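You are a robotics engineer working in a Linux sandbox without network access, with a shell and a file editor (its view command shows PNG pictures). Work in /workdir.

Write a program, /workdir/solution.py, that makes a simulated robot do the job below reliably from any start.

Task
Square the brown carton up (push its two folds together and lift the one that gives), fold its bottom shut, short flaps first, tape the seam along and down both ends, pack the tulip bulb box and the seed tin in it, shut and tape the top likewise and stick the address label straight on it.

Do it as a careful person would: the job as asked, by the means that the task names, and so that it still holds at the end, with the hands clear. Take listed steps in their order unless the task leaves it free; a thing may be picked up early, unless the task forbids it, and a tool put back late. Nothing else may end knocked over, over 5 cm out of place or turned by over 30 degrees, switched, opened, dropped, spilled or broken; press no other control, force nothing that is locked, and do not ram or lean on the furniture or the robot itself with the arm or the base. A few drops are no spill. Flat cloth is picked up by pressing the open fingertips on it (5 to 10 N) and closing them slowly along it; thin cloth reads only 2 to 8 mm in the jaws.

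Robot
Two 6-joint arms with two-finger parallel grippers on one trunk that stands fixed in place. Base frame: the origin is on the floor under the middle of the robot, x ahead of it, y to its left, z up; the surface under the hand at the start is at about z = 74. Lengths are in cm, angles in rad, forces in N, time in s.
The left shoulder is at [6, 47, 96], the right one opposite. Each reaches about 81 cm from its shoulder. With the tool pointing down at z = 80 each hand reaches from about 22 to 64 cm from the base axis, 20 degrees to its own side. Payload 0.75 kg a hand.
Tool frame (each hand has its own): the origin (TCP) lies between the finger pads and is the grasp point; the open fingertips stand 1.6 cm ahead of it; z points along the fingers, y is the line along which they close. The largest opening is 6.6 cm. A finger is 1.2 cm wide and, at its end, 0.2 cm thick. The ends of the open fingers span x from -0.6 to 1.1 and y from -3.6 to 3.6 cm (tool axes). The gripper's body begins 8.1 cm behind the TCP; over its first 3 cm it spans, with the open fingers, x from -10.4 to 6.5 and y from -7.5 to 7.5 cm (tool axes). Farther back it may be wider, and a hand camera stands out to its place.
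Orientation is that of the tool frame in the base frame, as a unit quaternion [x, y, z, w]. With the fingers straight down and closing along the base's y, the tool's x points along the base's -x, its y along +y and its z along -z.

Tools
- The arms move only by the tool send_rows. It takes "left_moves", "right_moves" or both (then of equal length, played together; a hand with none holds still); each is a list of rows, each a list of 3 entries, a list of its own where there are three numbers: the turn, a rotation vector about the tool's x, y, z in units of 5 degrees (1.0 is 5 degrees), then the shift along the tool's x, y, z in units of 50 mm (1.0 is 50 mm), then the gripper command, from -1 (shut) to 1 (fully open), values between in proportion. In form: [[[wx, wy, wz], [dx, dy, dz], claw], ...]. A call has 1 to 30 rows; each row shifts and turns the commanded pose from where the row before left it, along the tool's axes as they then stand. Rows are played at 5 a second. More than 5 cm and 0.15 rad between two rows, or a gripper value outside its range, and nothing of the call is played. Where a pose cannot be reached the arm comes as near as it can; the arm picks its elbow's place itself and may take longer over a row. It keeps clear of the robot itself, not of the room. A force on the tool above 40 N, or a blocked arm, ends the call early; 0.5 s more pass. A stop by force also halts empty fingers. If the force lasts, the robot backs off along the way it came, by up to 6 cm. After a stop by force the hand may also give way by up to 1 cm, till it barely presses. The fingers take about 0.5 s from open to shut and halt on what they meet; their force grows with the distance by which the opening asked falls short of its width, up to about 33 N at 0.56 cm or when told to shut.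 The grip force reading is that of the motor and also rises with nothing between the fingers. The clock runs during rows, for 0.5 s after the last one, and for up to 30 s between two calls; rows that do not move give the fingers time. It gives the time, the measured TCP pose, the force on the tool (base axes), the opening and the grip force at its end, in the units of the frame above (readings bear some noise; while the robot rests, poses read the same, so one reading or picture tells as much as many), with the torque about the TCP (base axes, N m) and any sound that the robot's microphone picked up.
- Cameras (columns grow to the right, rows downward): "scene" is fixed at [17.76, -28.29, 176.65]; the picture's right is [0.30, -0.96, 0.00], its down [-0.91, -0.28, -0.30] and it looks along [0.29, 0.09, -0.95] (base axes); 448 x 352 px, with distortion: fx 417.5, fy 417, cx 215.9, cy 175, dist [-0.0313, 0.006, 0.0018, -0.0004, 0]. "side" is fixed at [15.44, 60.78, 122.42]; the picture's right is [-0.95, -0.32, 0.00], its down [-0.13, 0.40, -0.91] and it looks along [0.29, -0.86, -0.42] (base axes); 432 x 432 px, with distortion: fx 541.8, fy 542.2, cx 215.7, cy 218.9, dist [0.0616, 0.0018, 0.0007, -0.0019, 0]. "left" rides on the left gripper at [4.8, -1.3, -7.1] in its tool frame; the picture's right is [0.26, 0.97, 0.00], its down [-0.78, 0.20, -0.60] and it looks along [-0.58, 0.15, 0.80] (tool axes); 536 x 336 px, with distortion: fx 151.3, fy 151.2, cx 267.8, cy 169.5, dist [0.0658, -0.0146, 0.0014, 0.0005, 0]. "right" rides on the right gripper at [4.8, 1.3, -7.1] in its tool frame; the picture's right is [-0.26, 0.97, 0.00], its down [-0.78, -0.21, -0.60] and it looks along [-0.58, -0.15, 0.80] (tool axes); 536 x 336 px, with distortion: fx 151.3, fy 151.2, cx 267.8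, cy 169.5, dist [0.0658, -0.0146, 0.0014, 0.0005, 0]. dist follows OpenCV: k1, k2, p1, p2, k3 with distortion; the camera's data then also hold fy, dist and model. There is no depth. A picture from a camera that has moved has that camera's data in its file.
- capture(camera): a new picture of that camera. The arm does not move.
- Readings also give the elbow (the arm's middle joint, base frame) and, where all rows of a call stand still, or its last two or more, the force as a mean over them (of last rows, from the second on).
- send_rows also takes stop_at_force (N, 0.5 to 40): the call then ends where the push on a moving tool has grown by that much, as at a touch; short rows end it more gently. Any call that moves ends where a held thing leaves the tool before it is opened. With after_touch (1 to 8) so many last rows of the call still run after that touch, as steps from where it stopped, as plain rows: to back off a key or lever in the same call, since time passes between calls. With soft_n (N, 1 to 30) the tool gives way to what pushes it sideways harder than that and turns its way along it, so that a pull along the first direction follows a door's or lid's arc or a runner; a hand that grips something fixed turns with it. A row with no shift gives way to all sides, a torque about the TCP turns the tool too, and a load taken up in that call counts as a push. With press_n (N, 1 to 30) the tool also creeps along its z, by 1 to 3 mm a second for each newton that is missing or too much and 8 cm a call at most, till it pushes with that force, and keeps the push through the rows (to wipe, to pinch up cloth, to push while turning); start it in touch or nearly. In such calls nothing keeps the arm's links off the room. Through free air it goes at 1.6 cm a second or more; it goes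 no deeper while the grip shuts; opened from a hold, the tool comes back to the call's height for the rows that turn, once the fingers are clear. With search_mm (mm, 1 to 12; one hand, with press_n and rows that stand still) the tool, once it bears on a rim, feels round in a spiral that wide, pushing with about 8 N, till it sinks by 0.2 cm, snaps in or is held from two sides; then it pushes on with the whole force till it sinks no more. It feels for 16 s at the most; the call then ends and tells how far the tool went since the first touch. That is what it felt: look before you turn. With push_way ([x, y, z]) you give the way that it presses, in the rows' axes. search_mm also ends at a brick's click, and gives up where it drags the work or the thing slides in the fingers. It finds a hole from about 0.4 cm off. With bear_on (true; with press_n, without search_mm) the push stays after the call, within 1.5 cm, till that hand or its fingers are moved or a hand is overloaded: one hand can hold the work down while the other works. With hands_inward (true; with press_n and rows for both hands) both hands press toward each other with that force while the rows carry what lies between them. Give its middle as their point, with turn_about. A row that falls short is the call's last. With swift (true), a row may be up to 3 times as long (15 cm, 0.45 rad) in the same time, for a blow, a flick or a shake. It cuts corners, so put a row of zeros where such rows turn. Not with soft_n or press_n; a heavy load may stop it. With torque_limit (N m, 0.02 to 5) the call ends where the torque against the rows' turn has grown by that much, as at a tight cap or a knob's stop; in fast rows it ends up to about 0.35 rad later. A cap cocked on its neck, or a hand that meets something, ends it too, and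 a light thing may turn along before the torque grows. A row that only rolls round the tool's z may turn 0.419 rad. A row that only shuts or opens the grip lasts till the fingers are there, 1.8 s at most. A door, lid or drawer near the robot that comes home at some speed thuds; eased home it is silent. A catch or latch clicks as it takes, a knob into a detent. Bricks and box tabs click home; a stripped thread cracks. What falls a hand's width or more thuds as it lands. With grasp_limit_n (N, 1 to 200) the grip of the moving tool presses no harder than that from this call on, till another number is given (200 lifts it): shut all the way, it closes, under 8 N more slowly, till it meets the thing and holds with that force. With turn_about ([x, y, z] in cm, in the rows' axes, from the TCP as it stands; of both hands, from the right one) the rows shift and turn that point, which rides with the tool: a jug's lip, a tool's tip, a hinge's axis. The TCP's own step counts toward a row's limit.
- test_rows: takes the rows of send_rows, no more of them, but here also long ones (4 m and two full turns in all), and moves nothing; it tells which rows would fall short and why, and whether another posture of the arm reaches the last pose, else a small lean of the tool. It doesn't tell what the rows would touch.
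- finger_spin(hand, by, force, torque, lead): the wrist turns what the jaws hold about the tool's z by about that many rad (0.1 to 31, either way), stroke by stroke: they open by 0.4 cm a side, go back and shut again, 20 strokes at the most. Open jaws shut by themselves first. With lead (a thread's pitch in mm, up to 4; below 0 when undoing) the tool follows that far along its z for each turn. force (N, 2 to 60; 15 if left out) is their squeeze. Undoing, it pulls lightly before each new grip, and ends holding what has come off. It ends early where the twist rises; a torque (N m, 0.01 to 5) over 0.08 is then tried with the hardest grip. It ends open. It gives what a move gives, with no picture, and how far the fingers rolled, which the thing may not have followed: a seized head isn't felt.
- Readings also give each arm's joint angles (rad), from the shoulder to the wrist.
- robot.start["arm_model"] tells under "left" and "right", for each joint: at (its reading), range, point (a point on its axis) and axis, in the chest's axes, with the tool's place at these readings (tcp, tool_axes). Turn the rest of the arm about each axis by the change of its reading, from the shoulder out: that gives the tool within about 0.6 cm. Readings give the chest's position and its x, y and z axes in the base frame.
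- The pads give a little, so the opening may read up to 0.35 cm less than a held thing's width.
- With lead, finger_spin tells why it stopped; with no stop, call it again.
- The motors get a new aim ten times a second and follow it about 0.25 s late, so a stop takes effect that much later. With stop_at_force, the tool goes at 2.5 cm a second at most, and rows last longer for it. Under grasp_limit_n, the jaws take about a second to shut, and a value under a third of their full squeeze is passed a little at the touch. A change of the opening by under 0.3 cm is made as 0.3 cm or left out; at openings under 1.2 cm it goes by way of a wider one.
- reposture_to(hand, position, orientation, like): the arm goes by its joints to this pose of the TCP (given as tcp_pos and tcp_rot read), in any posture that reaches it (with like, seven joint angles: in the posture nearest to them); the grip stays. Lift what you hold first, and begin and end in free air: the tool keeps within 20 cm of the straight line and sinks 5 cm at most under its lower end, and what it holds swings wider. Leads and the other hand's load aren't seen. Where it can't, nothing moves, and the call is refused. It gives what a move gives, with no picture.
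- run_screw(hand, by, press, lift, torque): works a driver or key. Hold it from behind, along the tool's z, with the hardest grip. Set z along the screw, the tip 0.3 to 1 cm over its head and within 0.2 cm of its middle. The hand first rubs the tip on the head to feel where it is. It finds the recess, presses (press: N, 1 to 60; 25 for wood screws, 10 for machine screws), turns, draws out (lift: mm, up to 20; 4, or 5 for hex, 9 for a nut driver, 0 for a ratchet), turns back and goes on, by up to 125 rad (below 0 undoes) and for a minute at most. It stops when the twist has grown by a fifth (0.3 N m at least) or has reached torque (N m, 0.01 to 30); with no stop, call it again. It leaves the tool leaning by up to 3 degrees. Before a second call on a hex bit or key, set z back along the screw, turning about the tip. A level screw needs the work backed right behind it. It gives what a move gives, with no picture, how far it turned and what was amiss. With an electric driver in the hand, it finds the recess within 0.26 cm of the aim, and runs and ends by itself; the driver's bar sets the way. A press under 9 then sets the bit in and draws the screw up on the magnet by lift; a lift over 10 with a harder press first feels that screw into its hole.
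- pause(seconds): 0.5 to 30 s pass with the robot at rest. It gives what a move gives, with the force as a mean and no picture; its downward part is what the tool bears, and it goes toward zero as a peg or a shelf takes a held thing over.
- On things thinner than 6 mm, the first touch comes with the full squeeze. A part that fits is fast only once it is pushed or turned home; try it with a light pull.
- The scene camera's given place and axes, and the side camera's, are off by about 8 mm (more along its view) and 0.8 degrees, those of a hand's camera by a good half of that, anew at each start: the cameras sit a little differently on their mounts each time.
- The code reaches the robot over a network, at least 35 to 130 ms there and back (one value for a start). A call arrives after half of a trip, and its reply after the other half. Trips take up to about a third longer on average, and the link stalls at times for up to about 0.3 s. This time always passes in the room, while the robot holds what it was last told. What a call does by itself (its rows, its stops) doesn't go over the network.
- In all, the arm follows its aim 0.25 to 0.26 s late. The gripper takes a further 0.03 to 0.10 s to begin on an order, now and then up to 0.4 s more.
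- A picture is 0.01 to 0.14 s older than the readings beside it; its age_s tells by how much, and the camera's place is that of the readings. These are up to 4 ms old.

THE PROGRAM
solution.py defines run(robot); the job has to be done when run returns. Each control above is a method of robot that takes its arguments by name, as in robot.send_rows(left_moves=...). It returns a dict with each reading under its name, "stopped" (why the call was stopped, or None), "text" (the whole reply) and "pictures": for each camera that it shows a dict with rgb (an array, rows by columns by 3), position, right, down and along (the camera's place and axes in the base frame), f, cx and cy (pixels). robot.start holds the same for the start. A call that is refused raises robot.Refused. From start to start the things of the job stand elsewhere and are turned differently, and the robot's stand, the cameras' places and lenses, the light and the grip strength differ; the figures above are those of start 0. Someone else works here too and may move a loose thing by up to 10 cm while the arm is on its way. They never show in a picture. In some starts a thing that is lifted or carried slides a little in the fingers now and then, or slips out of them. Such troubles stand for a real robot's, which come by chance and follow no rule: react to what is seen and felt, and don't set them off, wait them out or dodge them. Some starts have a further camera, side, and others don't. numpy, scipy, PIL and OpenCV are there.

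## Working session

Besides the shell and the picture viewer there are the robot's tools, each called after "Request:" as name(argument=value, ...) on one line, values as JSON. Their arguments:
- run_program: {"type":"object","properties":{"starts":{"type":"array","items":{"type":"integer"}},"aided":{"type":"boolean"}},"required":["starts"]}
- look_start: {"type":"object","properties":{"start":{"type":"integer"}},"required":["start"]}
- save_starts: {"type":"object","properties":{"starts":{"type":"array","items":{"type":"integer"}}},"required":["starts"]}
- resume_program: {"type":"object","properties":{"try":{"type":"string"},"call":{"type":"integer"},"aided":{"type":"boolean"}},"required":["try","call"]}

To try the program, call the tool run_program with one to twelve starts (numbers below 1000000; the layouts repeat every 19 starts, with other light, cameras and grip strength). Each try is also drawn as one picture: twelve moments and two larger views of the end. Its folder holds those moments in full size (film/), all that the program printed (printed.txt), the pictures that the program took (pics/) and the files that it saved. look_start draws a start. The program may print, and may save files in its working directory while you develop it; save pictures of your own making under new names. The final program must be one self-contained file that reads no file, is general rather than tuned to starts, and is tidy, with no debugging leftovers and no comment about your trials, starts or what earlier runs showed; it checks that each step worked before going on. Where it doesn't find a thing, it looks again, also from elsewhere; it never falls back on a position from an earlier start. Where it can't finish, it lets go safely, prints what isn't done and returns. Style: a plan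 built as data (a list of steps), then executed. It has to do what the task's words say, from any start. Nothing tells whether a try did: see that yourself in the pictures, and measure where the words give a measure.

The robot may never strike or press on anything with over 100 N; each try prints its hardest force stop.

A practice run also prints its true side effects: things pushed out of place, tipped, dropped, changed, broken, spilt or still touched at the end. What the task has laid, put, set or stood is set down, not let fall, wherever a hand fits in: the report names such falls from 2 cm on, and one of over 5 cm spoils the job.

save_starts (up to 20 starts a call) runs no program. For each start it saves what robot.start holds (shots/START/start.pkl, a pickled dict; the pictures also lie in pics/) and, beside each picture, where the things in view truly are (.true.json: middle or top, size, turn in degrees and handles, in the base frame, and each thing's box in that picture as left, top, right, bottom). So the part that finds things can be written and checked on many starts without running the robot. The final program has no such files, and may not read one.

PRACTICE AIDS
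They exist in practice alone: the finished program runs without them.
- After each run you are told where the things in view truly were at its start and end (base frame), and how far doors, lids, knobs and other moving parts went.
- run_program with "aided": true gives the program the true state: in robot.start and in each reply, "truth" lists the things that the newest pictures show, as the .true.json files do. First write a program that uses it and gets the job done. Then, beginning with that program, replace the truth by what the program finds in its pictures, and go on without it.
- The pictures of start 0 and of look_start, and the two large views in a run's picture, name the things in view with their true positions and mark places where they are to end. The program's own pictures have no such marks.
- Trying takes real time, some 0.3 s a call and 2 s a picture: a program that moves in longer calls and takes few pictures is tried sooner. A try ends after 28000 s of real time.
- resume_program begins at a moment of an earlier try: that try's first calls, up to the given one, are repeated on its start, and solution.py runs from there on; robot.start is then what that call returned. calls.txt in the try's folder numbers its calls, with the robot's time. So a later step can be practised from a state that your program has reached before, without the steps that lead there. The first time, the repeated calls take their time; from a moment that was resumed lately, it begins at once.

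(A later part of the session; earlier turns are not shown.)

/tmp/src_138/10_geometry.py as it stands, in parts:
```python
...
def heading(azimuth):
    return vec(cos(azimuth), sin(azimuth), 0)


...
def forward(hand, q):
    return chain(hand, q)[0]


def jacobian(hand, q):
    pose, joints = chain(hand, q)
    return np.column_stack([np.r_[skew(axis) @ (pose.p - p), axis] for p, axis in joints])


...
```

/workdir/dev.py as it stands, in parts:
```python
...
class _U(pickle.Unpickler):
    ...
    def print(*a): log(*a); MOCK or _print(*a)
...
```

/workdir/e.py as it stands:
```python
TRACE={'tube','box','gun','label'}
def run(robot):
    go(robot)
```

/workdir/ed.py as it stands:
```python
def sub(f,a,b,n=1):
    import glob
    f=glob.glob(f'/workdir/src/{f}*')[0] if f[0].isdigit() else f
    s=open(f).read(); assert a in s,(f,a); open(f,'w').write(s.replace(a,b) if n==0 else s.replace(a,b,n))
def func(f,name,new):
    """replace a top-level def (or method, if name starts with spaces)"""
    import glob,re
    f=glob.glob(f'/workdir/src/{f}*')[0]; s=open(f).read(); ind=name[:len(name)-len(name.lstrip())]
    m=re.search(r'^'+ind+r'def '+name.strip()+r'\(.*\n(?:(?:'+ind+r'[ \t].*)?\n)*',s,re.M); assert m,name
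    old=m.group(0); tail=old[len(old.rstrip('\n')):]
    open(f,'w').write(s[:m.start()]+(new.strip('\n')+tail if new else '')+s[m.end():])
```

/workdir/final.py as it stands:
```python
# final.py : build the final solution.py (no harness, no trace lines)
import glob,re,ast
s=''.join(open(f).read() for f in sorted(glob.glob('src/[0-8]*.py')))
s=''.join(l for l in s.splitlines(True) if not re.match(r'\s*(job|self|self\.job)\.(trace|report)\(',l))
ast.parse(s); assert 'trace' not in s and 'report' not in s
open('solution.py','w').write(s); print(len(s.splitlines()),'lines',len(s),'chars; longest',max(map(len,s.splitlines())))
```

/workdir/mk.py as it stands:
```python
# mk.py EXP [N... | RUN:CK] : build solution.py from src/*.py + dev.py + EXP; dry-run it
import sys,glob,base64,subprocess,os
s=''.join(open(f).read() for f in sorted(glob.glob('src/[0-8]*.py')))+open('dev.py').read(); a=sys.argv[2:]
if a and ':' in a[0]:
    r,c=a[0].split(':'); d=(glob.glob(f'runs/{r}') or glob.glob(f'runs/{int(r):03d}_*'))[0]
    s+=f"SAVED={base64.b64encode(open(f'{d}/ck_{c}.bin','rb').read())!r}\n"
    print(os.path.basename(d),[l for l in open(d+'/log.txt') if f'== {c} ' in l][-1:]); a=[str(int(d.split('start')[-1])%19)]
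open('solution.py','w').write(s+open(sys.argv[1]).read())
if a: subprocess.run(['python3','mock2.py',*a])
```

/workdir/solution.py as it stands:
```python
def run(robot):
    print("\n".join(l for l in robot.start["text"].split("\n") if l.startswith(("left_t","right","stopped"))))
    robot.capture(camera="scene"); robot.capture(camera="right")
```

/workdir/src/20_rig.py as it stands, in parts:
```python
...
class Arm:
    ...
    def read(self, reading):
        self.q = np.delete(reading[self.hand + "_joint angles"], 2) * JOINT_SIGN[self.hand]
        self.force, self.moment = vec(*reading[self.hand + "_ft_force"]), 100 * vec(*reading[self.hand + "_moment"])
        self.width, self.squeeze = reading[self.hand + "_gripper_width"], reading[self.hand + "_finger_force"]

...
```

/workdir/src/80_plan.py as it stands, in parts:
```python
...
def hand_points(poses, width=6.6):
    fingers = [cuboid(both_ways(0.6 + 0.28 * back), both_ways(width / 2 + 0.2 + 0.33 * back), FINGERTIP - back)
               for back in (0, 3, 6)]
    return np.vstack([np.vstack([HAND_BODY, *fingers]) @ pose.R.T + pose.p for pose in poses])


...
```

```bash
cd /workdir && PYTHONPATH=. python3 -c "
from ed import *
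sub('85','open_carton, tries=8','open_carton, tries=12')"; python3 final.py; python3 - <<'E'
exec(open('solution.py').read())
np.set_printoptions(suppress=True,precision=2)
q=np.delete([0.848, 0.649, 0.0, 2.276, -0.707, -1.168, -0.101],2)*JOINT_SIGN['left']
P=forward('left',q); H=hand_points([P]); print(P.p,H[np.argsort(H[:,0])[:4]])
c=q-SAG+jacobian('left',q)[:3].T@(17*heading(-88))/100/STIFFNESS
P=forward('left',c); H=hand_points([P]); print(P.p,H[np.argsort(H[:,0])[:4]])
E
grep -h places runs/141_start2{41,60,79}/log.txt | cut -c1-170
```

```text
2627 lines 122314 chars; longest 132
[26.59  5.59 82.35] [[18.42 14.77 84.09]
 [18.55 12.54 83.55]
 [19.01 15.4  81.63]
 [19.15 13.16 81.1 ]]
[25.53  3.97 83.9 ] [[17.71 13.53 85.06]
 [17.76 11.28 84.61]
 [18.39 14.04 82.6 ]
 [18.45 11.78 82.16]]
   places {'gun': '(26.2,-62.6,10)', 'flat': '(32.0,-10.0,-77)', 'bottom': '(30.9,-14.7,-76)', 'packing': '(28.7,-6.4,-87)', 'top': '(31.6,-13.3,-79)'} from (30.1,-11.0,-
   places {'gun': '(26.3,-63.6,12)', 'flat': '(32.0,-10.0,-77)', 'bottom': '(30.9,-14.7,-76)', 'packing': '(29.1,-7.3,-87)', 'top': '(31.6,-13.3,-79)'} from (30.2,-11.1,-
   places {'gun': '(26.2,-63.0,9)', 'flat': '(32.0,-10.0,-77)', 'bottom': '(30.9,-14.7,-76)', 'packing': '(28.7,-6.4,-87)', 'top': '(31.6,-13.3,-79)'} from (30.2,-11.1,-8
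```

```bash
cd /workdir && PYTHONPATH=. python3 -c "
from ed import *
sub('70','STAND_FRONT + 0.2 - hand_points','STAND_FRONT + 0.8 - hand_points')"; python3 mk.py e.py 13 5; python3 final.py; python3 unused.py; grep -n "def best_way" solution.py; sed -n '/^def over_item/,/^# ------.* the label/p' solution.py
```

```text
13 calls 435 rows 3126 20s {'7.stand_carton r room2': 0.0, '7.stand_carton r mount': -1.7, '19.stroke l room1': 0.02, '20.shift_hold l room1': 0.01, '22.shift_hold l room1': 0.01}
5 calls 448 rows 3215 20s {'7.stand_carton r stand': 0.5}
2627 lines 122314 chars; longest 132
unused defs ['run', '__init__', '__init__', '__init__', '__init__', '__init__', '__init__', '__init__', '__init__', '__init__']
attrs set()
unused in search {'points'}
unused in label_strain {'pitch'}
undefined in let_go {'trouble'}
undefined in carry_out {'trouble'}
1939:def best_way(arm, ways, onward=False, clear=lambda way: 9):
def over_item(item, place, up=0, tilt=0, lean=0):
    """The TCP pose at the top of an item that tilts toward the shoulder; the fingers also lean along the item."""
    R = turn(np.cross(heading(azimuth(place.p - SHOULDER["left"])), Z), tilt)
    return Pose(place.at(z=up) + (item.height - 0.02 * lean) * R[:, 2], R @ aim(place.yaw, 90 - lean))


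def grasps(item, place):
    """The item's place, turned to each way in which the fingers can take it."""
    outward = azimuth(place.p - SHOULDER["left"])
    if item.oblong:
        return sorted((place, place.moved(yaw=180)), key=lambda turned: abs(wrap(turned.yaw - outward)))
    return [Place(place.p, outward + by) for by in (0, 45, -45, 90, -90, 135, -135)]


def carry(job, item, ways):
    """Take an item by its top along the best of ways(place): over it, at it, ..., just over its goal, at its goal."""
    rig, place = job.rig, job.items[item]
    path = best_way(rig.left, ways(place),
                    clear=lambda way: job.clearance(hand_points(way[:2] + way[-1:] * (not job.box)), item))
    rig.left.grip = 1
    rig.fly(left=path)
    rig.move(left=shifted(path[1], 4 * Z))
    rig.settle("left")
    job.confirm_item(item)
    rig.move(left=path[1], step=1)
    rig.jaws(rows=6, limit=15, left=-1)
    if abs(rig.left.width - item.width) > 0.8:
        raise Trouble(f"the fingers missed the {item.name}")
    rig.move(left=path[2:-3], step=2.5, push={"left": item.weight * Z})
    rig.settle("left", within=0.25)
    rig.move(left=path[-3], step=1.5)
    for by in ((0, 0), (0.7, 0), (0.3, 0.8), (0.3, -0.8), (-0.7, 0)):  # a little aside where it comes to bear too high
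        above, down = (shifted(pose, job.places["packing"].way(*by)) for pose in path[-2:])
        rig.move(left=above, step=1.5)
        rig.settle("left", within=0.25)
        rig.move(left=down, step=0.7, hold=1)
        if rig.left.pose.p[2] < down.p[2] + 1:
            break
    rig.left.push, rig.left.trim = 0 * Z, np.zeros(6)
    rig.jaws(left=grip_for(item.width + 0.9))
    rig.move(left=path[:-5:-1][1:], step=2)
    rig.park()


def move_item(job, item, goal):
    """Stand an item elsewhere on the table."""
    def ways(place):
        for lean, start, turned in product((0, 12, 22, 32, 42), grasps(item, place), (0, 180)):
            if lean == 0 or abs(wrap(start.yaw - azimuth(place.p - SHOULDER["left"]))) < 90:
                end = Place(goal.p, start.yaw + wrap(goal.yaw - start.yaw, 180) * item.oblong + turned)
                yield [over_item(item, at, up, lean=lean) for at, up in (
                    (start, 8), (start, -0.2), (start, 9.5), (start.toward(end, 0.5), 10),
                    (end, 9.5), (end, 6), (end, 1.5), (end, -0.2))]

    carry(job, item, ways)
    job.items[item] = goal


def pack(job, item):
    """Stand an item in the carton, with the hand turned so that its rail passes between the flaps."""
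    box, floor = job.box, -2 * HIGH + 1.5 * CARD
    spot, turned, tilt, lean = item.stowage

    def ways(place):
        for start, yaw in product(grasps(item, place), (turned, -turned)):
            t = 8.6 * sin(lean) * sin(yaw)
            inside = [over_item(item, box.moved(s, t, floor, yaw), *stage, lean) for s, *stage in (
                (-3.5, 19.5, 12 + lean / 2), (min(spot - 0.7, -2), 9, 7), (spot, 3.2, tilt), (spot, 0, tilt))]
            yield [over_item(item, start, *stage, lean) for stage in ((8, 0), (-0.2, 0), (8, 2), (19.5, 12))] + inside

    carry(job, item, ways)
    job.items[item] = box.moved(spot, 0, floor, turned)


# ---------------------------------------------------------------- the label
```

```bash
cd /workdir && cp -r src /tmp/src_143; cp solution.py /tmp/solution_143.py; ls -d runs/*_start{288,290,292,294,297,299,303,298,296,287,285,302} 2>/dev/null; md5sum solution.py
```

```text
a3e7b07b837ad019584b2f7abb1c6134  solution.py
```

Request:
run_program(starts=[288,290,292,294,297,299,303,298,296,287,285,302])

```text
start 288: the program ran to its end; ended at 1140 s after 677 calls; force stops 1, the hardest at 40 N; side effects: none; picture: runs/143_start288/film.png
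truly, at the start (base frame, cm): tulip bulb box middle [36.4, 3.7, 77.5], turned 53.0 degrees; brown carton inside top [44.4, -15.0, 81.8], turned -101.0 degrees; seed tin middle [31.9, 22.2, 77.7], turned -168.0 degrees; address label middle [52.2, 4.2, 81.5], turned -99.0 degrees; brown carton left bottom flap middle [41.0, -11.3, 74.8], turned to 0.0 degrees (shut 90.0, open 0.0); brown carton front bottom flap middle [40.0, -14.1, 74.2], turned to 0.0 degrees (shut 90.0, open 0.0); label feeder middle [54.7, 3.8, 77.7], turned -99.0 degrees; brown carton back bottom flap middle [37.1, -28.8, 75.1], turned to 0.0 degrees (shut 90.0, open 0.0); brown carton left wall middle [49.3, -12.9, 74.8], turned to 2.0 degrees (shut 90.0, open 0.0); brown carton right bottom flap middle [36.9, -31.9, 74.4], turned to -0.0 degrees (shut 90.0, open 0.0); brown carton back wall middle [45.8, -30.6, 75.1], turned to 178.0 degrees (shut 90.0, open 0.0); brown carton right wall middle [45.2, -33.5, 74.4], turned to 2.0 degrees (shut 90.0, open 0.0); brown carton left top flap middle [57.7, -14.6, 74.8], turned to 0.0 degrees (shut 90.0, open 0.0); brown carton front top flap middle [57.5, -17.6, 74.2], turned to 0.0 degrees (shut 90.0, open 0.0); brown carton back top flap middle [54.5, -32.3, 75.1], turned to 0.0 degrees (shut 90.0, open 0.0)
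truly, at the end (base frame, cm): tulip bulb box middle [40.1, -9.9, 77.8], turned 28.0 degrees; brown carton inside top [39.8, -10.1, 74.8], turned -62.0 degrees; seed tin middle [38.5, -4.7, 78.5], turned -55.0 degrees; address label middle [42.2, -8.7, 84.5], turned -153.0 degrees; red tape gun middle [44.0, -51.3, 76.9], turned 17.0 degrees
truly, parts that move: brown carton left bottom flap turns from 90 (shut) to 0 (open) degrees: 0 at the start, 0 to 98.5 on the way, 89.7 at the end; brown carton front bottom flap turns from 90 (shut) to 0 (open) degrees: 0 at the start, 0 to 90.3 on the way, 90 at the end; brown carton back bottom flap turns from 90 (shut) to 0 (open) degrees: 0 at the start, -6.8 to 90.5 on the way, 90 at the end; brown carton left wall turns from 90 (shut) to 0 (open) degrees: 2 at the start, 2 to 134.8 on the way, 88.7 at the end; brown carton right bottom flap turns from 90 (shut) to 0 (open) degrees: -0 at the start, -0.1 to 139 on the way, 89.7 at the end; brown carton back wall turns from 90 (shut) to 0 (open) degrees: 178 at the start, 45.2 to 178 on the way, 91.3 at the end; brown carton right wall turns from 90 (shut) to 0 (open) degrees: 2 at the start, 2 to 134.8 on the way, 88.7 at the end; brown carton left top flap turns from 90 (shut) to 0 (open) degrees: 0 at the start, -1.5 to 97.5 on the way, 90 at the end
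Trouble with 'push the folds together and lift one': stopped in row 2 (left hand): the force on the tool passed its limit at 40 N (the readings are from after the stop); the commanded pose is now the measured one
The carton is packed, taped and labelled.

start 290: the program ran to its end; ended at 1142 s after 688 calls; force stops 0; side effects: none; picture: runs/143_start290/film.png
truly, at the start (base frame, cm): brown carton middle [38.9, -20.7, 74.2], turned -83.0 degrees; tulip bulb box middle [37.7, 1.1, 77.5], turned -22.0 degrees; brown carton inside top [34.5, -21.3, 81.8], turned -83.0 degrees; seed tin middle [34.9, 12.7, 77.7], turned 31.0 degrees; address label middle [59.1, 3.6, 81.5], turned -65.0 degrees; brown carton left bottom flap middle [30.1, -18.7, 74.8], turned to 0.0 degrees (shut 90.0, open 0.0); brown carton front bottom flap middle [30.1, -21.8, 74.2], turned to 0.0 degrees (shut 90.0, open 0.0); brown carton left wall middle [38.5, -17.7, 74.8], turned to 2.0 degrees (shut 90.0, open 0.0); brown carton back bottom flap middle [31.8, -36.7, 75.1], turned to 0.0 degrees (shut 90.0, open 0.0); brown carton back wall middle [40.6, -35.6, 75.1], turned to 178.0 degrees (shut 90.0, open 0.0); brown carton left top flap middle [47.0, -16.8, 74.8], turned to 0.0 degrees (shut 90.0, open 0.0); brown carton front top flap middle [47.7, -19.7, 74.2], turned to 0.0 degrees (shut 90.0, open 0.0); brown carton right bottom flap middle [32.6, -39.6, 74.4], turned to -0.0 degrees (shut 90.0, open 0.0); brown carton right wall middle [41.0, -38.6, 74.4], turned to 2.0 degrees (shut 90.0, open 0.0); brown carton back top flap middle [49.5, -34.6, 75.1], turned to 0.0 degrees (shut 90.0, open 0.0); label feeder middle [61.5, 4.7, 77.7], turned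 -65.0 degrees
truly, at the end (base frame, cm): brown carton middle [47.7, -16.3, 79.2], turned -68.0 degrees; tulip bulb box middle [40.7, -20.0, 77.8], turned 24.0 degrees; brown carton inside top [40.6, -19.2, 74.8], turned -68.0 degrees; seed tin middle [38.0, -15.2, 78.5], turned 123.0 degrees; address label middle [43.5, -17.9, 84.5], turned -158.0 degrees; red tape gun middle [42.3, -56.0, 76.9], turned 14.0 degrees
truly, parts that move: brown carton left bottom flap turns from 90 (shut) to 0 (open) degrees: 0 at the start, 0 to 91.6 on the way, 89.7 at the end; brown carton front bottom flap turns from 90 (shut) to 0 (open) degrees: 0 at the start, 0 to 90.3 on the way, 90 at the end; brown carton left wall turns from 90 (shut) to 0 (open) degrees: 2 at the start, 2 to 135 on the way, 88.4 at the end; brown carton back bottom flap turns from 90 (shut) to 0 (open) degrees: 0 at the start, -7.5 to 90.4 on the way, 90 at the end; brown carton back wall turns from 90 (shut) to 0 (open) degrees: 178 at the start, 45 to 178 on the way, 91.6 at the end; brown carton left top flap turns from 90 (shut) to 0 (open) degrees: 0 at the start, -3.7 to 96.7 on the way, 89.9 at the end; brown carton front top flap turns from 90 (shut) to 0 (open) degrees: 0 at the start, -0.5 to 90.3 on the way, 90.2 at the end; brown carton right bottom flap turns from 90 (shut) to 0 (open) degrees: -0 at the start, -0 to 133 on the way, 89.7 at the end
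The carton is packed, taped and labelled.

start 292: the program ran to its end; ended at 575 s after 349 calls; force stops 0; side effects: none; picture: runs/143_start292/film.png
truly, at the start (base frame, cm): brown carton middle [35.8, -10.6, 74.2], turned -88.0 degrees; tulip bulb box middle [29.3, 10.2, 77.5], turned 1.0 degrees; brown carton inside top [31.4, -10.8, 81.8], turned -88.0 degrees; seed tin middle [27.2, 18.5, 77.7], turned -98.0 degrees; address label middle [48.2, 11.4, 81.5], turned -112.0 degrees; label feeder middle [50.6, 10.4, 77.7], turned -112.0 degrees; brown carton left wall middle [35.7, -7.6, 74.8], turned to 2.0 degrees (shut 90.0, open 0.0); brown carton left top flap middle [44.2, -7.2, 74.8], turned to 0.0 degrees (shut 90.0, open 0.0); brown carton left bottom flap middle [27.2, -7.9, 74.8], turned to 0.0 degrees (shut 90.0, open 0.0); brown carton front bottom flap middle [26.9, -10.9, 74.2], turned to 0.0 degrees (shut 90.0, open 0.0); brown carton front top flap middle [44.7, -10.2, 74.2], turned to 0.0 degrees (shut 90.0, open 0.0); brown carton back bottom flap middle [27.5, -25.9, 75.1], turned to 0.0 degrees (shut 90.0, open 0.0); brown carton back wall middle [36.4, -25.6, 75.1], turned to 178.0 degrees (shut 90.0, open 0.0); brown carton right bottom flap middle [28.0, -28.9, 74.4], turned to -0.0 degrees (shut 90.0, open 0.0); brown carton right wall middle [36.5, -28.6, 74.4], turned to 2.0 degrees (shut 90.0, open 0.0); brown carton back top flap middle [45.3, -25.2, 75.1], turned to 0.0 degrees (shut 90.0, open 0.0)
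truly, at the end (base frame, cm): brown carton middle [28.7, -12.9, 86.6], turned -62.0 degrees; tulip bulb box middle [39.9, 32.1, 77.5], turned 1.0 degrees; brown carton inside top [35.5, -9.3, 91.1], turned -62.0 degrees; seed tin middle [27.7, 32.1, 77.7], turned -98.0 degrees; address label middle [48.2, 11.4, 81.5], turned -112.0 degrees; red tape gun middle [35.7, -49.0, 76.9], turned 19.0 degrees
truly, parts that move: brown carton left wall turns from 90 (shut) to 0 (open) degrees: 2 at the start, 2 to 135 on the way, 79.8 at the end; brown carton left top flap turns from 90 (shut) to 0 (open) degrees: 0 at the start, 0 to 0 on the way, 0 at the end; brown carton left bottom flap turns from 90 (shut) to 0 (open) degrees: 0 at the start, 0 to 39.5 on the way, 17.7 at the end; brown carton front bottom flap turns from 90 (shut) to 0 (open) degrees: 0 at the start, -43.4 to 0 on the way, -10.4 at the end; brown carton front top flap turns from 90 (shut) to 0 (open) degrees: 0 at the start, -6.1 to 4.5 on the way, 1 at the end; brown carton back bottom flap turns from 90 (shut) to 0 (open) degrees: 0 at the start, -11.3 to 1.7 on the way, -1.2 at the end; brown carton back wall turns from 90 (shut) to 0 (open) degrees: 178 at the start, 45 to 178 on the way, 100.2 at the end; brown carton right bottom flap turns from 90 (shut) to 0 (open) degrees: -0 at the start, -0 to 15.3 on the way, 2.1 at the end
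Trouble with 'stand the tulip bulb box out of the way': stopped in row 4 (left hand): the held thing left the tool; the commanded pose is now the measured one
Trouble with 'fold the bottom's short flaps': the carton gave way
Trouble with 'fold the bottom's short flaps': the carton did not come along
Not done: fold the bottom's short flaps; fold the bottom's far long flap; fold the bottom's near long flap; take the tape gun; tape the bottom; put the tape gun back; turn the carton over; pack the tulip bulb box; pack the seed tin; slide the carton to where both arms reach it; fold the top's short flaps; fold the top's far long flap; fold the top's near long flap; take the tape gun again; tape the top; put the tape gun back again; make room at the label feeder; peel the label off the feeder; stick the label on

start 294: the program ran to its end; ended at 1055 s after 649 calls; force stops 0; side effects: none; picture: runs/143_start294/film.png
truly, at the start (base frame, cm): brown carton middle [37.6, -13.2, 74.2], turned -85.0 degrees; tulip bulb box middle [34.9, 6.6, 77.5], turned 53.0 degrees; brown carton inside top [33.2, -13.6, 81.8], turned -85.0 degrees; seed tin middle [35.6, 21.8, 77.7], turned -147.0 degrees; address label middle [51.4, 12.9, 81.5], turned -100.0 degrees; brown carton left bottom flap middle [28.9, -11.0, 74.8], turned to 0.0 degrees (shut 90.0, open 0.0); brown carton front bottom flap middle [28.8, -14.0, 74.2], turned to 0.0 degrees (shut 90.0, open 0.0); brown carton left wall middle [37.3, -10.2, 74.8], turned to 2.0 degrees (shut 90.0, open 0.0); brown carton back bottom flap middle [30.1, -29.0, 75.1], turned to 0.0 degrees (shut 90.0, open 0.0); brown carton left top flap middle [45.8, -9.5, 74.8], turned to 0.0 degrees (shut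 90.0, open 0.0); brown carton front top flap middle [46.5, -12.4, 74.2], turned to 0.0 degrees (shut 90.0, open 0.0); brown carton back wall middle [39.0, -28.2, 75.1], turned to 178.0 degrees (shut 90.0, open 0.0); brown carton right bottom flap middle [30.8, -31.9, 74.4], turned to -0.0 degrees (shut 90.0, open 0.0); label feeder middle [53.9, 12.5, 77.7], turned -100.0 degrees; brown carton right wall middle [39.2, -31.2, 74.4], turned to 2.0 degrees (shut 90.0, open 0.0); brown carton back top flap middle [47.8, -27.4, 75.1], turned to 0.0 degrees (shut 90.0, open 0.0)
truly, at the end (base frame, cm): brown carton middle [46.6, -6.7, 79.2], turned -62.0 degrees; tulip bulb box middle [40.3, -10.0, 77.8], turned 27.0 degrees; brown carton inside top [39.8, -10.3, 74.8], turned -62.0 degrees; seed tin middle [38.8, -4.3, 78.5], turned -34.0 degrees; address label middle [43.0, -8.9, 84.5], turned -151.0 degrees; red tape gun middle [47.3, -55.9, 76.9], turned 9.0 degrees
truly, parts that move: brown carton left bottom flap turns from 90 (shut) to 0 (open) degrees: 0 at the start, 0 to 96.1 on the way, 89.7 at the end; brown carton front bottom flap turns from 90 (shut) to 0 (open) degrees: 0 at the start, 0 to 90.3 on the way, 90 at the end; brown carton left wall turns from 90 (shut) to 0 (open) degrees: 2 at the start, 2 to 135 on the way, 88.7 at the end; brown carton back bottom flap turns from 90 (shut) to 0 (open) degrees: 0 at the start, -7.8 to 90.4 on the way, 90 at the end; brown carton left top flap turns from 90 (shut) to 0 (open) degrees: 0 at the start, -1.4 to 97.5 on the way, 90 at the end; brown carton front top flap turns from 90 (shut) to 0 (open) degrees: 0 at the start, -0.6 to 90.7 on the way, 90.3 at the end; brown carton back wall turns from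 90 (shut) to 0 (open) degrees: 178 at the start, 45 to 178 on the way, 91.3 at the end; brown carton right bottom flap turns from 90 (shut) to 0 (open) degrees: -0 at the start, -0 to 136 on the way, 89.7 at the end
Trouble with 'pack the seed tin': the seed tin has been moved
The carton is packed, taped and labelled.

start 297: the program ran to its end; ended at 1153 s after 701 calls; force stops 0; side effects: none; picture: runs/143_start297/film.png
truly, at the start (base frame, cm): brown carton middle [45.9, -5.9, 74.2], turned -100.0 degrees; tulip bulb box middle [26.7, 6.6, 77.5], turned -68.0 degrees; brown carton inside top [41.6, -5.1, 81.8], turned -100.0 degrees; seed tin middle [24.9, 21.4, 77.7], turned -17.0 degrees; address label middle [45.7, 14.2, 81.5], turned -67.0 degrees; brown carton front bottom flap middle [37.2, -4.4, 74.2], turned to 0.0 degrees (shut 90.0, open 0.0); brown carton left bottom flap middle [38.1, -1.5, 74.8], turned to 0.0 degrees (shut 90.0, open 0.0); brown carton back bottom flap middle [34.6, -19.2, 75.1], turned to 0.0 degrees (shut 90.0, open 0.0); brown carton left wall middle [46.5, -2.9, 74.8], turned to 2.0 degrees (shut 90.0, open 0.0); brown carton right bottom flap middle [34.5, -22.2, 74.4], turned to -0.0 degrees (shut 90.0, open 0.0); brown carton back wall middle [43.4, -20.7, 75.1], turned to 178.0 degrees (shut 90.0, open 0.0); label feeder middle [48.0, 15.3, 77.7], turned -67.0 degrees; brown carton left top flap middle [54.8, -4.4, 74.8], turned to 0.0 degrees (shut 90.0, open 0.0); brown carton front top flap middle [54.7, -7.4, 74.2], turned to 0.0 degrees (shut 90.0, open 0.0); brown carton back top flap middle [52.1, -22.2, 75.1], turned to 0.0 degrees (shut 90.0, open 0.0)
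truly, at the end (base frame, cm): brown carton middle [43.9, -8.5, 79.2], turned -68.0 degrees; tulip bulb box middle [37.3, -11.3, 77.8], turned 20.0 degrees; brown carton inside top [36.8, -11.3, 74.8], turned -68.0 degrees; seed tin middle [35.9, -5.4, 78.5], turned 60.0 degrees; address label middle [40.5, -10.5, 84.5], turned -156.0 degrees; red tape gun middle [42.6, -58.8, 76.9], turned 18.0 degrees
truly, parts that move: brown carton front bottom flap turns from 90 (shut) to 0 (open) degrees: 0 at the start, -3 to 90.3 on the way, 90 at the end; brown carton left bottom flap turns from 90 (shut) to 0 (open) degrees: 0 at the start, 0 to 97 on the way, 89.7 at the end; brown carton back bottom flap turns from 90 (shut) to 0 (open) degrees: 0 at the start, -11.1 to 90.6 on the way, 90 at the end; brown carton left wall turns from 90 (shut) to 0 (open) degrees: 2 at the start, 2 to 135 on the way, 88.3 at the end; brown carton right bottom flap turns from 90 (shut) to 0 (open) degrees: -0 at the start, -0 to 137.8 on the way, 89.7 at the end; brown carton back wall turns from 90 (shut) to 0 (open) degrees: 178 at the start, 45 to 178 on the way, 91.7 at the end; brown carton left top flap turns from 90 (shut) to 0 (open) degrees: 0 at the start, -1.8 to 96.5 on the way, 90 at the end; brown carton front top flap turns from 90 (shut) to 0 (open) degrees: 0 at the start, -0.2 to 90.4 on the way, 90.3 at the end
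Trouble with 'push the folds together and lift one': the fold did not give
The carton is packed, taped and labelled.

start 299: the program ran to its end; ended at 1047 s after 637 calls; force stops 0; side effects: none; picture: runs/143_start299/film.png
truly, at the start (base frame, cm): brown carton middle [37.4, -27.1, 74.2], turned -61.0 degrees; tulip bulb box middle [37.4, -5.8, 77.5], turned 174.0 degrees; brown carton inside top [33.5, -29.3, 81.8], turned -61.0 degrees; seed tin middle [35.1, 8.0, 77.7], turned -84.0 degrees; address label middle [53.0, -3.2, 81.5], turned -120.0 degrees; brown carton back wall middle [44.6, -40.3, 75.1], turned to 178.0 degrees (shut 90.0, open 0.0); brown carton left wall middle [35.9, -24.5, 74.8], turned to 2.0 degrees (shut 90.0, open 0.0); brown carton back bottom flap middle [36.8, -44.5, 75.1], turned to 0.0 degrees (shut 90.0, open 0.0); brown carton left bottom flap middle [28.5, -28.6, 74.8], turned to 0.0 degrees (shut 90.0, open 0.0); brown carton front bottom flap middle [29.6, -31.4, 74.2], turned to 0.0 degrees (shut 90.0, open 0.0); brown carton right wall middle [46.0, -42.9, 74.4], turned to 2.0 degrees (shut 90.0, open 0.0); brown carton back top flap middle [52.4, -36.0, 75.1], turned to 0.0 degrees (shut 90.0, open 0.0); brown carton left top flap middle [43.4, -20.4, 74.8], turned to 0.0 degrees (shut 90.0, open 0.0); brown carton front top flap middle [45.2, -22.9, 74.2], turned to 0.0 degrees (shut 90.0, open 0.0); brown carton right bottom flap middle [38.6, -47.0, 74.4], turned to -0.0 degrees (shut 90.0, open 0.0); brown carton right top flap middle [53.5, -38.8, 74.4], turned to -0.0 degrees (shut 90.0, open 0.0)
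truly, at the end (base frame, cm): brown carton middle [41.7, -8.4, 79.2], turned -69.0 degrees; tulip bulb box middle [34.2, -11.4, 77.8], turned -160.0 degrees; brown carton inside top [34.6, -11.2, 74.8], turned -69.0 degrees; seed tin middle [33.7, -5.4, 78.5], turned 74.0 degrees; address label middle [37.7, -10.1, 84.5], turned -158.0 degrees; red tape gun middle [40.4, -66.6, 76.9], turned 34.0 degrees
truly, parts that move: brown carton back wall turns from 90 (shut) to 0 (open) degrees: 178 at the start, 45.1 to 178 on the way, 91.5 at the end; brown carton left wall turns from 90 (shut) to 0 (open) degrees: 2 at the start, 2 to 134.9 on the way, 88.5 at the end; brown carton back bottom flap turns from 90 (shut) to 0 (open) degrees: 0 at the start, -7.8 to 90.5 on the way, 90 at the end; brown carton left bottom flap turns from 90 (shut) to 0 (open) degrees: 0 at the start, 0 to 94.4 on the way, 89.7 at the end; brown carton front bottom flap turns from 90 (shut) to 0 (open) degrees: 0 at the start, 0 to 90.3 on the way, 90 at the end; brown carton right wall turns from 90 (shut) to 0 (open) degrees: 2 at the start, 2 to 134.9 on the way, 88.5 at the end; brown carton back top flap turns from 90 (shut) to 0 (open) degrees: 0 at the start, -1.1 to 90.3 on the way, 90.2 at the end; brown carton left top flap turns from 90 (shut) to 0 (open) degrees: 0 at the start, -3.5 to 99 on the way, 90 at the end
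The carton is packed, taped and labelled.

start 303: the program ran to its end; ended at 1093 s after 652 calls; force stops 0; side effects: none; picture: runs/143_start303/film.png
truly, at the start (base frame, cm): tulip bulb box middle [32.2, 11.3, 77.5], turned 59.0 degrees; brown carton inside top [41.2, -13.7, 81.8], turned -91.0 degrees; seed tin middle [40.0, 24.0, 77.7], turned -132.0 degrees; address label middle [56.7, 6.3, 81.5], turned -70.0 degrees; brown carton left bottom flap middle [37.2, -10.6, 74.8], turned to 0.0 degrees (shut 90.0, open 0.0); brown carton front bottom flap middle [36.7, -13.6, 74.2], turned to 0.0 degrees (shut 90.0, open 0.0); brown carton back bottom flap middle [36.4, -28.6, 75.1], turned to 0.0 degrees (shut 90.0, open 0.0); brown carton left wall middle [45.7, -10.8, 74.8], turned to 2.0 degrees (shut 90.0, open 0.0); label feeder middle [59.2, 7.2, 77.7], turned -70.0 degrees; brown carton right bottom flap middle [36.8, -31.6, 74.4], turned to -0.0 degrees (shut 90.0, open 0.0); brown carton back wall middle [45.3, -28.8, 75.1], turned to 178.0 degrees (shut 90.0, open 0.0); brown carton right wall middle [45.3, -31.8, 74.4], turned to 2.0 degrees (shut 90.0, open 0.0); brown carton left top flap middle [54.2, -11.0, 74.8], turned to 0.0 degrees (shut 90.0, open 0.0); brown carton front top flap middle [54.5, -14.0, 74.2], turned to 0.0 degrees (shut 90.0, open 0.0); brown carton back top flap middle [54.2, -29.0, 75.1], turned to 0.0 degrees (shut 90.0, open 0.0)
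truly, at the end (base frame, cm): tulip bulb box middle [40.9, -15.3, 77.8], turned 15.0 degrees; brown carton inside top [40.6, -15.4, 74.8], turned -72.0 degrees; seed tin middle [40.0, -9.4, 78.5], turned -29.0 degrees; address label middle [44.1, -14.3, 84.5], turned -161.0 degrees
truly, parts that move: brown carton left bottom flap turns from 90 (shut) to 0 (open) degrees: 0 at the start, 0 to 98.1 on the way, 89.7 at the end; brown carton front bottom flap turns from 90 (shut) to 0 (open) degrees: 0 at the start, 0 to 90.3 on the way, 90 at the end; brown carton back bottom flap turns from 90 (shut) to 0 (open) degrees: 0 at the start, -7.2 to 90.6 on the way, 90 at the end; brown carton left wall turns from 90 (shut) to 0 (open) degrees: 2 at the start, 2 to 135 on the way, 89.1 at the end; brown carton right bottom flap turns from 90 (shut) to 0 (open) degrees: -0 at the start, -0 to 134 on the way, 89.7 at the end; brown carton back wall turns from 90 (shut) to 0 (open) degrees: 178 at the start, 45 to 178 on the way, 90.9 at the end; brown carton right wall turns from 90 (shut) to 0 (open) degrees: 2 at the start, 2 to 135 on the way, 89.1 at the end; brown carton left top flap turns from 90 (shut) to 0 (open) degrees: 0 at the start, -3.7 to 97.8 on the way, 89.9 at the end
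The carton is packed, taped and labelled.

start 298: the program ran to its end; ended at 1120 s after 678 calls; force stops 0; side effects: none; picture: runs/143_start298/film.png
truly, at the start (base frame, cm): brown carton middle [30.0, -22.0, 74.2], turned -90.0 degrees; tulip bulb box middle [24.3, -0.1, 77.5], turned -107.0 degrees; brown carton inside top [25.5, -22.0, 81.8], turned -90.0 degrees; seed tin middle [35.9, 10.0, 77.7], turned -171.0 degrees; address label middle [44.0, 1.5, 81.5], turned -90.0 degrees; label feeder middle [46.6, 1.5, 77.7], turned -90.0 degrees; brown carton back top flap middle [38.9, -37.0, 75.1], turned to 0.0 degrees (shut 90.0, open 0.0); brown carton right top flap middle [38.5, -40.0, 74.4], turned to -0.0 degrees (shut 90.0, open 0.0); brown carton left top flap middle [38.5, -19.0, 74.8], turned to 0.0 degrees (shut 90.0, open 0.0); brown carton back wall middle [30.0, -37.0, 75.1], turned to 178.0 degrees (shut 90.0, open 0.0); brown carton left wall middle [30.0, -19.0, 74.8], turned to 2.0 degrees (shut 90.0, open 0.0); brown carton right wall middle [30.0, -40.0, 74.4], turned to 2.0 degrees (shut 90.0, open 0.0); brown carton front top flap middle [38.9, -22.0, 74.2], turned to 0.0 degrees (shut 90.0, open 0.0); leaflet middle [65.9, -33.5, 87.3], turned -90.0 degrees; brown carton left bottom flap middle [21.5, -19.0, 74.8], turned to 0.0 degrees (shut 90.0, open 0.0); brown carton back bottom flap middle [21.1, -37.0, 75.1], turned to 0.0 degrees (shut 90.0, open 0.0)
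truly, at the end (base frame, cm): brown carton middle [37.1, -12.5, 79.2], turned -82.0 degrees; tulip bulb box middle [29.9, -13.7, 77.8], turned 8.0 degrees; brown carton inside top [29.5, -13.6, 74.8], turned -82.0 degrees; seed tin middle [29.9, -7.9, 78.5], turned -78.0 degrees; address label middle [33.1, -13.0, 84.5], turned -171.0 degrees; red tape gun middle [33.3, -60.1, 76.9], turned 11.0 degrees
truly, parts that move: brown carton back top flap turns from 90 (shut) to 0 (open) degrees: 0 at the start, -1.4 to 90.3 on the way, 90.2 at the end; brown carton right top flap turns from 90 (shut) to 0 (open) degrees: -0 at the start, -0 to 130.1 on the way, 90 at the end; brown carton left top flap turns from 90 (shut) to 0 (open) degrees: 0 at the start, -1.4 to 96.7 on the way, 89.9 at the end; brown carton back wall turns from 90 (shut) to 0 (open) degrees: 178 at the start, 45 to 178 on the way, 91.4 at the end; brown carton left wall turns from 90 (shut) to 0 (open) degrees: 2 at the start, 2 to 135 on the way, 88.6 at the end; brown carton right wall turns from 90 (shut) to 0 (open) degrees: 2 at the start, 2 to 135 on the way, 88.6 at the end; brown carton front top flap turns from 90 (shut) to 0 (open) degrees: 0 at the start, -1.2 to 90.4 on the way, 90.3 at the end; brown carton left bottom flap turns from 90 (shut) to 0 (open) degrees: 0 at the start, 0 to 100.4 on the way, 89.7 at the end
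Trouble with 'slide the flat carton to where there is room': the flat carton did not come along
The carton is packed, taped and labelled.

start 296: the program ran to its end; ended at 1131 s after 667 calls; force stops 0; side effects: none; picture: runs/143_start296/film.png
truly, at the start (base frame, cm): brown carton middle [35.0, -27.0, 74.2], turned -90.0 degrees; tulip bulb box middle [38.7, -7.2, 77.5], turned -97.0 degrees; brown carton inside top [30.5, -27.0, 81.8], turned -90.0 degrees; seed tin middle [28.4, -9.9, 77.7], turned 46.0 degrees; address label middle [49.0, -3.5, 81.5], turned -90.0 degrees; brown carton left bottom flap middle [26.5, -24.0, 74.8], turned to 0.0 degrees (shut 90.0, open 0.0); brown carton left wall middle [35.0, -24.0, 74.8], turned to 2.0 degrees (shut 90.0, open 0.0); label feeder middle [51.6, -3.5, 77.7], turned -90.0 degrees; brown carton front bottom flap middle [26.1, -27.0, 74.2], turned to 0.0 degrees (shut 90.0, open 0.0); brown carton left top flap middle [43.5, -24.0, 74.8], turned to 0.0 degrees (shut 90.0, open 0.0); brown carton back bottom flap middle [26.1, -42.0, 75.1], turned to 0.0 degrees (shut 90.0, open 0.0); brown carton back wall middle [35.0, -42.0, 75.1], turned to 178.0 degrees (shut 90.0, open 0.0); brown carton front top flap middle [43.9, -27.0, 74.2], turned to 0.0 degrees (shut 90.0, open 0.0); brown carton right bottom flap middle [26.5, -45.0, 74.4], turned to -0.0 degrees (shut 90.0, open 0.0); brown carton right wall middle [35.0, -45.0, 74.4], turned to 2.0 degrees (shut 90.0, open 0.0); brown carton back top flap middle [43.9, -42.0, 75.1], turned to 0.0 degrees (shut 90.0, open 0.0)
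truly, at the end (base frame, cm): brown carton middle [43.0, -16.6, 79.2], turned -77.0 degrees; tulip bulb box middle [35.8, -18.7, 78.0], turned 9.0 degrees; brown carton inside top [35.5, -18.4, 74.8], turned -77.0 degrees; seed tin middle [35.6, -12.4, 78.5], turned 146.0 degrees; address label middle [38.8, -17.5, 84.5], turned -167.0 degrees; red tape gun middle [38.4, -65.0, 76.9], turned 9.0 degrees
truly, parts that move: brown carton left bottom flap turns from 90 (shut) to 0 (open) degrees: 0 at the start, 0 to 97.3 on the way, 89.7 at the end; brown carton left wall turns from 90 (shut) to 0 (open) degrees: 2 at the start, 2 to 135 on the way, 88 at the end; brown carton front bottom flap turns from 90 (shut) to 0 (open) degrees: 0 at the start, -0.7 to 90.3 on the way, 90 at the end; brown carton left top flap turns from 90 (shut) to 0 (open) degrees: 0 at the start, -3.3 to 98.3 on the way, 89.9 at the end; brown carton back bottom flap turns from 90 (shut) to 0 (open) degrees: 0 at the start, -10.9 to 90.4 on the way, 90 at the end; brown carton back wall turns from 90 (shut) to 0 (open) degrees: 178 at the start, 45 to 178 on the way, 92 at the end; brown carton front top flap turns from 90 (shut) to 0 (open) degrees: 0 at the start, 0 to 90.3 on the way, 90.2 at the end; brown carton right bottom flap turns from 90 (shut) to 0 (open) degrees: -0 at the start, -0 to 132.9 on the way, 89.7 at the end
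The carton is packed, taped and labelled.

start 287: the program ran to its end; ended at 1105 s after 669 calls; force stops 1, the hardest at 40 N; side effects: none; picture: runs/143_start287/film.png
truly, at the start (base frame, cm): brown carton middle [38.5, -20.2, 74.2], turned -79.0 degrees; tulip bulb box middle [35.2, -0.4, 77.5], turned 172.0 degrees; brown carton inside top [34.1, -21.0, 81.8], turned -79.0 degrees; seed tin middle [40.1, 13.6, 77.7], turned 23.0 degrees; address label middle [47.0, 0.7, 81.5], turned -97.0 degrees; label feeder middle [49.6, 0.4, 77.7], turned -97.0 degrees; brown carton back wall middle [41.2, -34.9, 75.1], turned to 178.0 degrees (shut 90.0, open 0.0); brown carton back bottom flap middle [32.5, -36.6, 75.1], turned to 0.0 degrees (shut 90.0, open 0.0); brown carton back top flap middle [50.0, -33.3, 75.1], turned to 0.0 degrees (shut 90.0, open 0.0); brown carton right bottom flap middle [33.4, -39.5, 74.4], turned to -0.0 degrees (shut 90.0, open 0.0); brown carton right top flap middle [50.1, -36.4, 74.4], turned to -0.0 degrees (shut 90.0, open 0.0); red tape gun middle [39.4, -52.8, 76.9], turned -2.0 degrees; brown carton left wall middle [38.0, -17.2, 74.8], turned to 2.0 degrees (shut 90.0, open 0.0); brown carton front bottom flap middle [29.8, -21.8, 74.2], turned to 0.0 degrees (shut 90.0, open 0.0); brown carton front top flap middle [47.2, -18.6, 74.2], turned to 0.0 degrees (shut 90.0, open 0.0); brown carton left bottom flap middle [29.6, -18.8, 74.8], turned to 0.0 degrees (shut 90.0, open 0.0)
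truly, at the end (base frame, cm): brown carton middle [39.2, -10.2, 79.2], turned -74.0 degrees; tulip bulb box middle [31.9, -12.2, 78.0], turned -169.0 degrees; brown carton inside top [31.8, -12.2, 74.8], turned -74.0 degrees; seed tin middle [31.7, -6.0, 78.5], turned 127.0 degrees; address label middle [34.6, -11.4, 84.5], turned -164.0 degrees; red tape gun middle [39.7, -52.6, 76.9], turned -1.0 degrees
truly, parts that move: brown carton back wall turns from 90 (shut) to 0 (open) degrees: 178 at the start, 45 to 178 on the way, 91.6 at the end; brown carton back bottom flap turns from 90 (shut) to 0 (open) degrees: 0 at the start, -11.6 to 90.3 on the way, 90 at the end; brown carton back top flap turns from 90 (shut) to 0 (open) degrees: 0 at the start, -2.2 to 90.3 on the way, 90.2 at the end; brown carton right bottom flap turns from 90 (shut) to 0 (open) degrees: -0 at the start, -0 to 127 on the way, 89.7 at the end; brown carton right top flap turns from 90 (shut) to 0 (open) degrees: -0 at the start, -0 to 129.7 on the way, 89.9 at the end; brown carton left wall turns from 90 (shut) to 0 (open) degrees: 2 at the start, 2 to 135 on the way, 88.4 at the end; brown carton front bottom flap turns from 90 (shut) to 0 (open) degrees: 0 at the start, -9.6 to 90.3 on the way, 90 at the end; brown carton front top flap turns from 90 (shut) to 0 (open) degrees: 0 at the start, -0.5 to 90.3 on the way, 90.2 at the end
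Trouble with 'push the folds together and lift one': stopped in row 2 (left hand): the force on the tool passed its limit at 40 N (the readings are from after the stop); the commanded pose is now the measured one
The carton is packed, taped and labelled.

start 285: the program ran to its end; ended at 1207 s after 725 calls; force stops 0; side effects: none; picture: runs/143_start285/film.png
truly, at the start (base frame, cm): brown carton middle [43.0, -22.6, 74.2], turned -95.0 degrees; tulip bulb box middle [40.0, 0.0, 77.5], turned 1.0 degrees; brown carton inside top [38.6, -22.2, 81.8], turned -95.0 degrees; seed tin middle [44.1, 11.4, 77.7], turned -57.0 degrees; address label middle [60.1, -1.1, 81.5], turned -90.0 degrees; brown carton back wall middle [41.8, -37.5, 75.1], turned to 178.0 degrees (shut 90.0, open 0.0); brown carton right wall middle [41.6, -40.5, 74.4], turned to 2.0 degrees (shut 90.0, open 0.0); brown carton back top flap middle [50.7, -38.2, 75.1], turned to 0.0 degrees (shut 90.0, open 0.0); brown carton back bottom flap middle [32.9, -36.8, 75.1], turned to 0.0 degrees (shut 90.0, open 0.0); brown carton right top flap middle [50.0, -41.2, 74.4], turned to -0.0 degrees (shut 90.0, open 0.0); brown carton right bottom flap middle [33.1, -39.8, 74.4], turned to -0.0 degrees (shut 90.0, open 0.0); brown carton left wall middle [43.3, -19.6, 74.8], turned to 2.0 degrees (shut 90.0, open 0.0); brown carton front top flap middle [51.9, -23.3, 74.2], turned to 0.0 degrees (shut 90.0, open 0.0); brown carton left bottom flap middle [34.8, -18.9, 74.8], turned to 0.0 degrees (shut 90.0, open 0.0); brown carton left top flap middle [51.7, -20.3, 74.8], turned to 0.0 degrees (shut 90.0, open 0.0); brown carton front bottom flap middle [34.2, -21.8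, 74.2], turned to 0.0 degrees (shut 90.0, open 0.0)
truly, at the end (base frame, cm): brown carton middle [51.5, -17.1, 79.2], turned -64.0 degrees; tulip bulb box middle [44.7, -20.7, 77.9], turned 24.0 degrees; brown carton inside top [44.6, -20.5, 74.8], turned -64.0 degrees; seed tin middle [43.7, -14.9, 78.5], turned 55.0 degrees; address label middle [47.5, -18.9, 84.5], turned -153.0 degrees
truly, parts that move: brown carton back wall turns from 90 (shut) to 0 (open) degrees: 178 at the start, 45 to 178 on the way, 91.8 at the end; brown carton right wall turns from 90 (shut) to 0 (open) degrees: 2 at the start, 2 to 135 on the way, 88.2 at the end; brown carton back top flap turns from 90 (shut) to 0 (open) degrees: 0 at the start, -0.3 to 90.3 on the way, 90.2 at the end; brown carton back bottom flap turns from 90 (shut) to 0 (open) degrees: 0 at the start, -6.2 to 90.6 on the way, 90 at the end; brown carton right top flap turns from 90 (shut) to 0 (open) degrees: -0 at the start, -0 to 132.1 on the way, 89.9 at the end; brown carton right bottom flap turns from 90 (shut) to 0 (open) degrees: -0 at the start, -0 to 139.1 on the way, 89.7 at the end; brown carton left wall turns from 90 (shut) to 0 (open) degrees: 2 at the start, 2 to 135 on the way, 88.2 at the end; brown carton front top flap turns from 90 (shut) to 0 (open) degrees: 0 at the start, -0.7 to 90.4 on the way, 90.2 at the end
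Trouble with 'put the tape gun back': stopped in row 7 (right hand): the held thing left the tool; the commanded pose is now the measured one
Trouble with 'put the tape gun back': stopped in row 6 (right hand): the held thing left the tool; the commanded pose is now the measured one
The carton is packed, taped and labelled.

start 302: the program ran to its end; ended at 945 s after 590 calls; force stops 0; side effects: none; picture: runs/143_start302/film.png
truly, at the start (base frame, cm): brown carton middle [30.2, -12.2, 74.2], turned -66.0 degrees; tulip bulb box middle [31.0, 6.0, 77.5], turned 15.0 degrees; brown carton inside top [26.1, -14.0, 81.8], turned -66.0 degrees; seed tin middle [22.3, 15.3, 77.7], turned -105.0 degrees; address label middle [36.1, 19.0, 81.5], turned -54.0 degrees; brown carton left wall middle [28.9, -9.5, 74.8], turned to 2.0 degrees (shut 90.0, open 0.0); label feeder middle [38.2, 20.5, 77.7], turned -54.0 degrees; brown carton left bottom flap middle [21.2, -12.9, 74.8], turned to 0.0 degrees (shut 90.0, open 0.0); brown carton front bottom flap middle [22.0, -15.8, 74.2], turned to 0.0 degrees (shut 90.0, open 0.0); brown carton left top flap middle [36.7, -6.0, 74.8], turned to 0.0 degrees (shut 90.0, open 0.0); brown carton front top flap middle [38.3, -8.6, 74.2], turned to 0.0 degrees (shut 90.0, open 0.0); brown carton back wall middle [36.2, -25.9, 75.1], turned to 178.0 degrees (shut 90.0, open 0.0); brown carton back bottom flap middle [28.1, -29.5, 75.1], turned to 0.0 degrees (shut 90.0, open 0.0); brown carton back top flap middle [44.4, -22.3, 75.1], turned to 0.0 degrees (shut 90.0, open 0.0); brown carton right wall middle [37.5, -28.7, 74.4], turned to 2.0 degrees (shut 90.0, open 0.0); brown carton right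 bottom flap middle [29.7, -32.1, 74.4], turned to -0.0 degrees (shut 90.0, open 0.0)
truly, at the end (base frame, cm): brown carton middle [19.0, -10.2, 86.6], turned -82.0 degrees; tulip bulb box middle [51.8, 29.7, 77.5], turned 15.0 degrees; brown carton inside top [26.6, -9.1, 91.1], turned -82.0 degrees; seed tin middle [23.3, 26.2, 77.7], turned -100.0 degrees; address label middle [36.1, 19.0, 81.5], turned -54.0 degrees; red tape gun middle [38.0, -53.0, 76.9], turned 12.0 degrees; label feeder middle [38.2, 20.5, 77.7], turned -54.0 degrees
truly, parts that move: brown carton left wall turns from 90 (shut) to 0 (open) degrees: 2 at the start, 2 to 135 on the way, 87.7 at the end; brown carton left bottom flap turns from 90 (shut) to 0 (open) degrees: 0 at the start, 0 to 160.1 on the way, 91.8 at the end; brown carton front bottom flap turns from 90 (shut) to 0 (open) degrees: 0 at the start, -42.4 to 0.2 on the way, -35.9 at the end; brown carton left top flap turns from 90 (shut) to 0 (open) degrees: 0 at the start, -0.7 to 1.5 on the way, 1.5 at the end; brown carton front top flap turns from 90 (shut) to 0 (open) degrees: 0 at the start, -0.9 to 18.7 on the way, 7.4 at the end; brown carton back wall turns from 90 (shut) to 0 (open) degrees: 178 at the start, 45 to 178 on the way, 92.3 at the end; brown carton back bottom flap turns from 90 (shut) to 0 (open) degrees: 0 at the start, -8.7 to 90.4 on the way, 53.1 at the end; brown carton back top flap turns from 90 (shut) to 0 (open) degrees: 0 at the start, -0.6 to 18.9 on the way, 7.2 at the end
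Trouble with 'stand the seed tin out of the way': the seed tin has been moved
Trouble with 'stand the seed tin out of the way': stopped in row 6 (left hand): the held thing left the tool; the commanded pose is now the measured one
Trouble with 'slide the flat carton to where there is room': the flat carton did not come along
Trouble with 'tape the bottom': the tape did not stick to the left end
Trouble with 'tape the bottom': the tape did not stick to the left end
Trouble with 'tape the bottom': the tape did not stick to the left end
Trouble with 'take the tape gun': the right hand cannot work at [ 31. -56.  98.]
Trouble with 'take the tape gun': the right hand cannot work at [ 31. -56.  98.]
Trouble with 'take the tape gun': the right hand cannot work at [ 31. -56.  98.]
Trouble with 'take the tape gun': the right hand cannot work at [ 31. -56.  98.]
Trouble with 'take the tape gun': the right hand cannot work at [ 31. -56.  98.]
Trouble with 'take the tape gun': the right hand cannot work at [ 31. -56.  98.]
Trouble with 'take the tape gun': the right hand cannot work at [ 31. -56.  98.]
Trouble with 'take the tape gun': the right hand cannot work at [ 31. -56.  98.]
Not done: take the tape gun; tape the bottom; put the tape gun back; turn the carton over; pack the tulip bulb box; pack the seed tin; slide the carton to where both arms reach it; fold the top's short flaps; fold the top's far long flap; fold the top's near long flap; take the tape gun again; tape the top; put the tape gun back again; make room at the label feeder; peel the label off the feeder; stick the label on
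```

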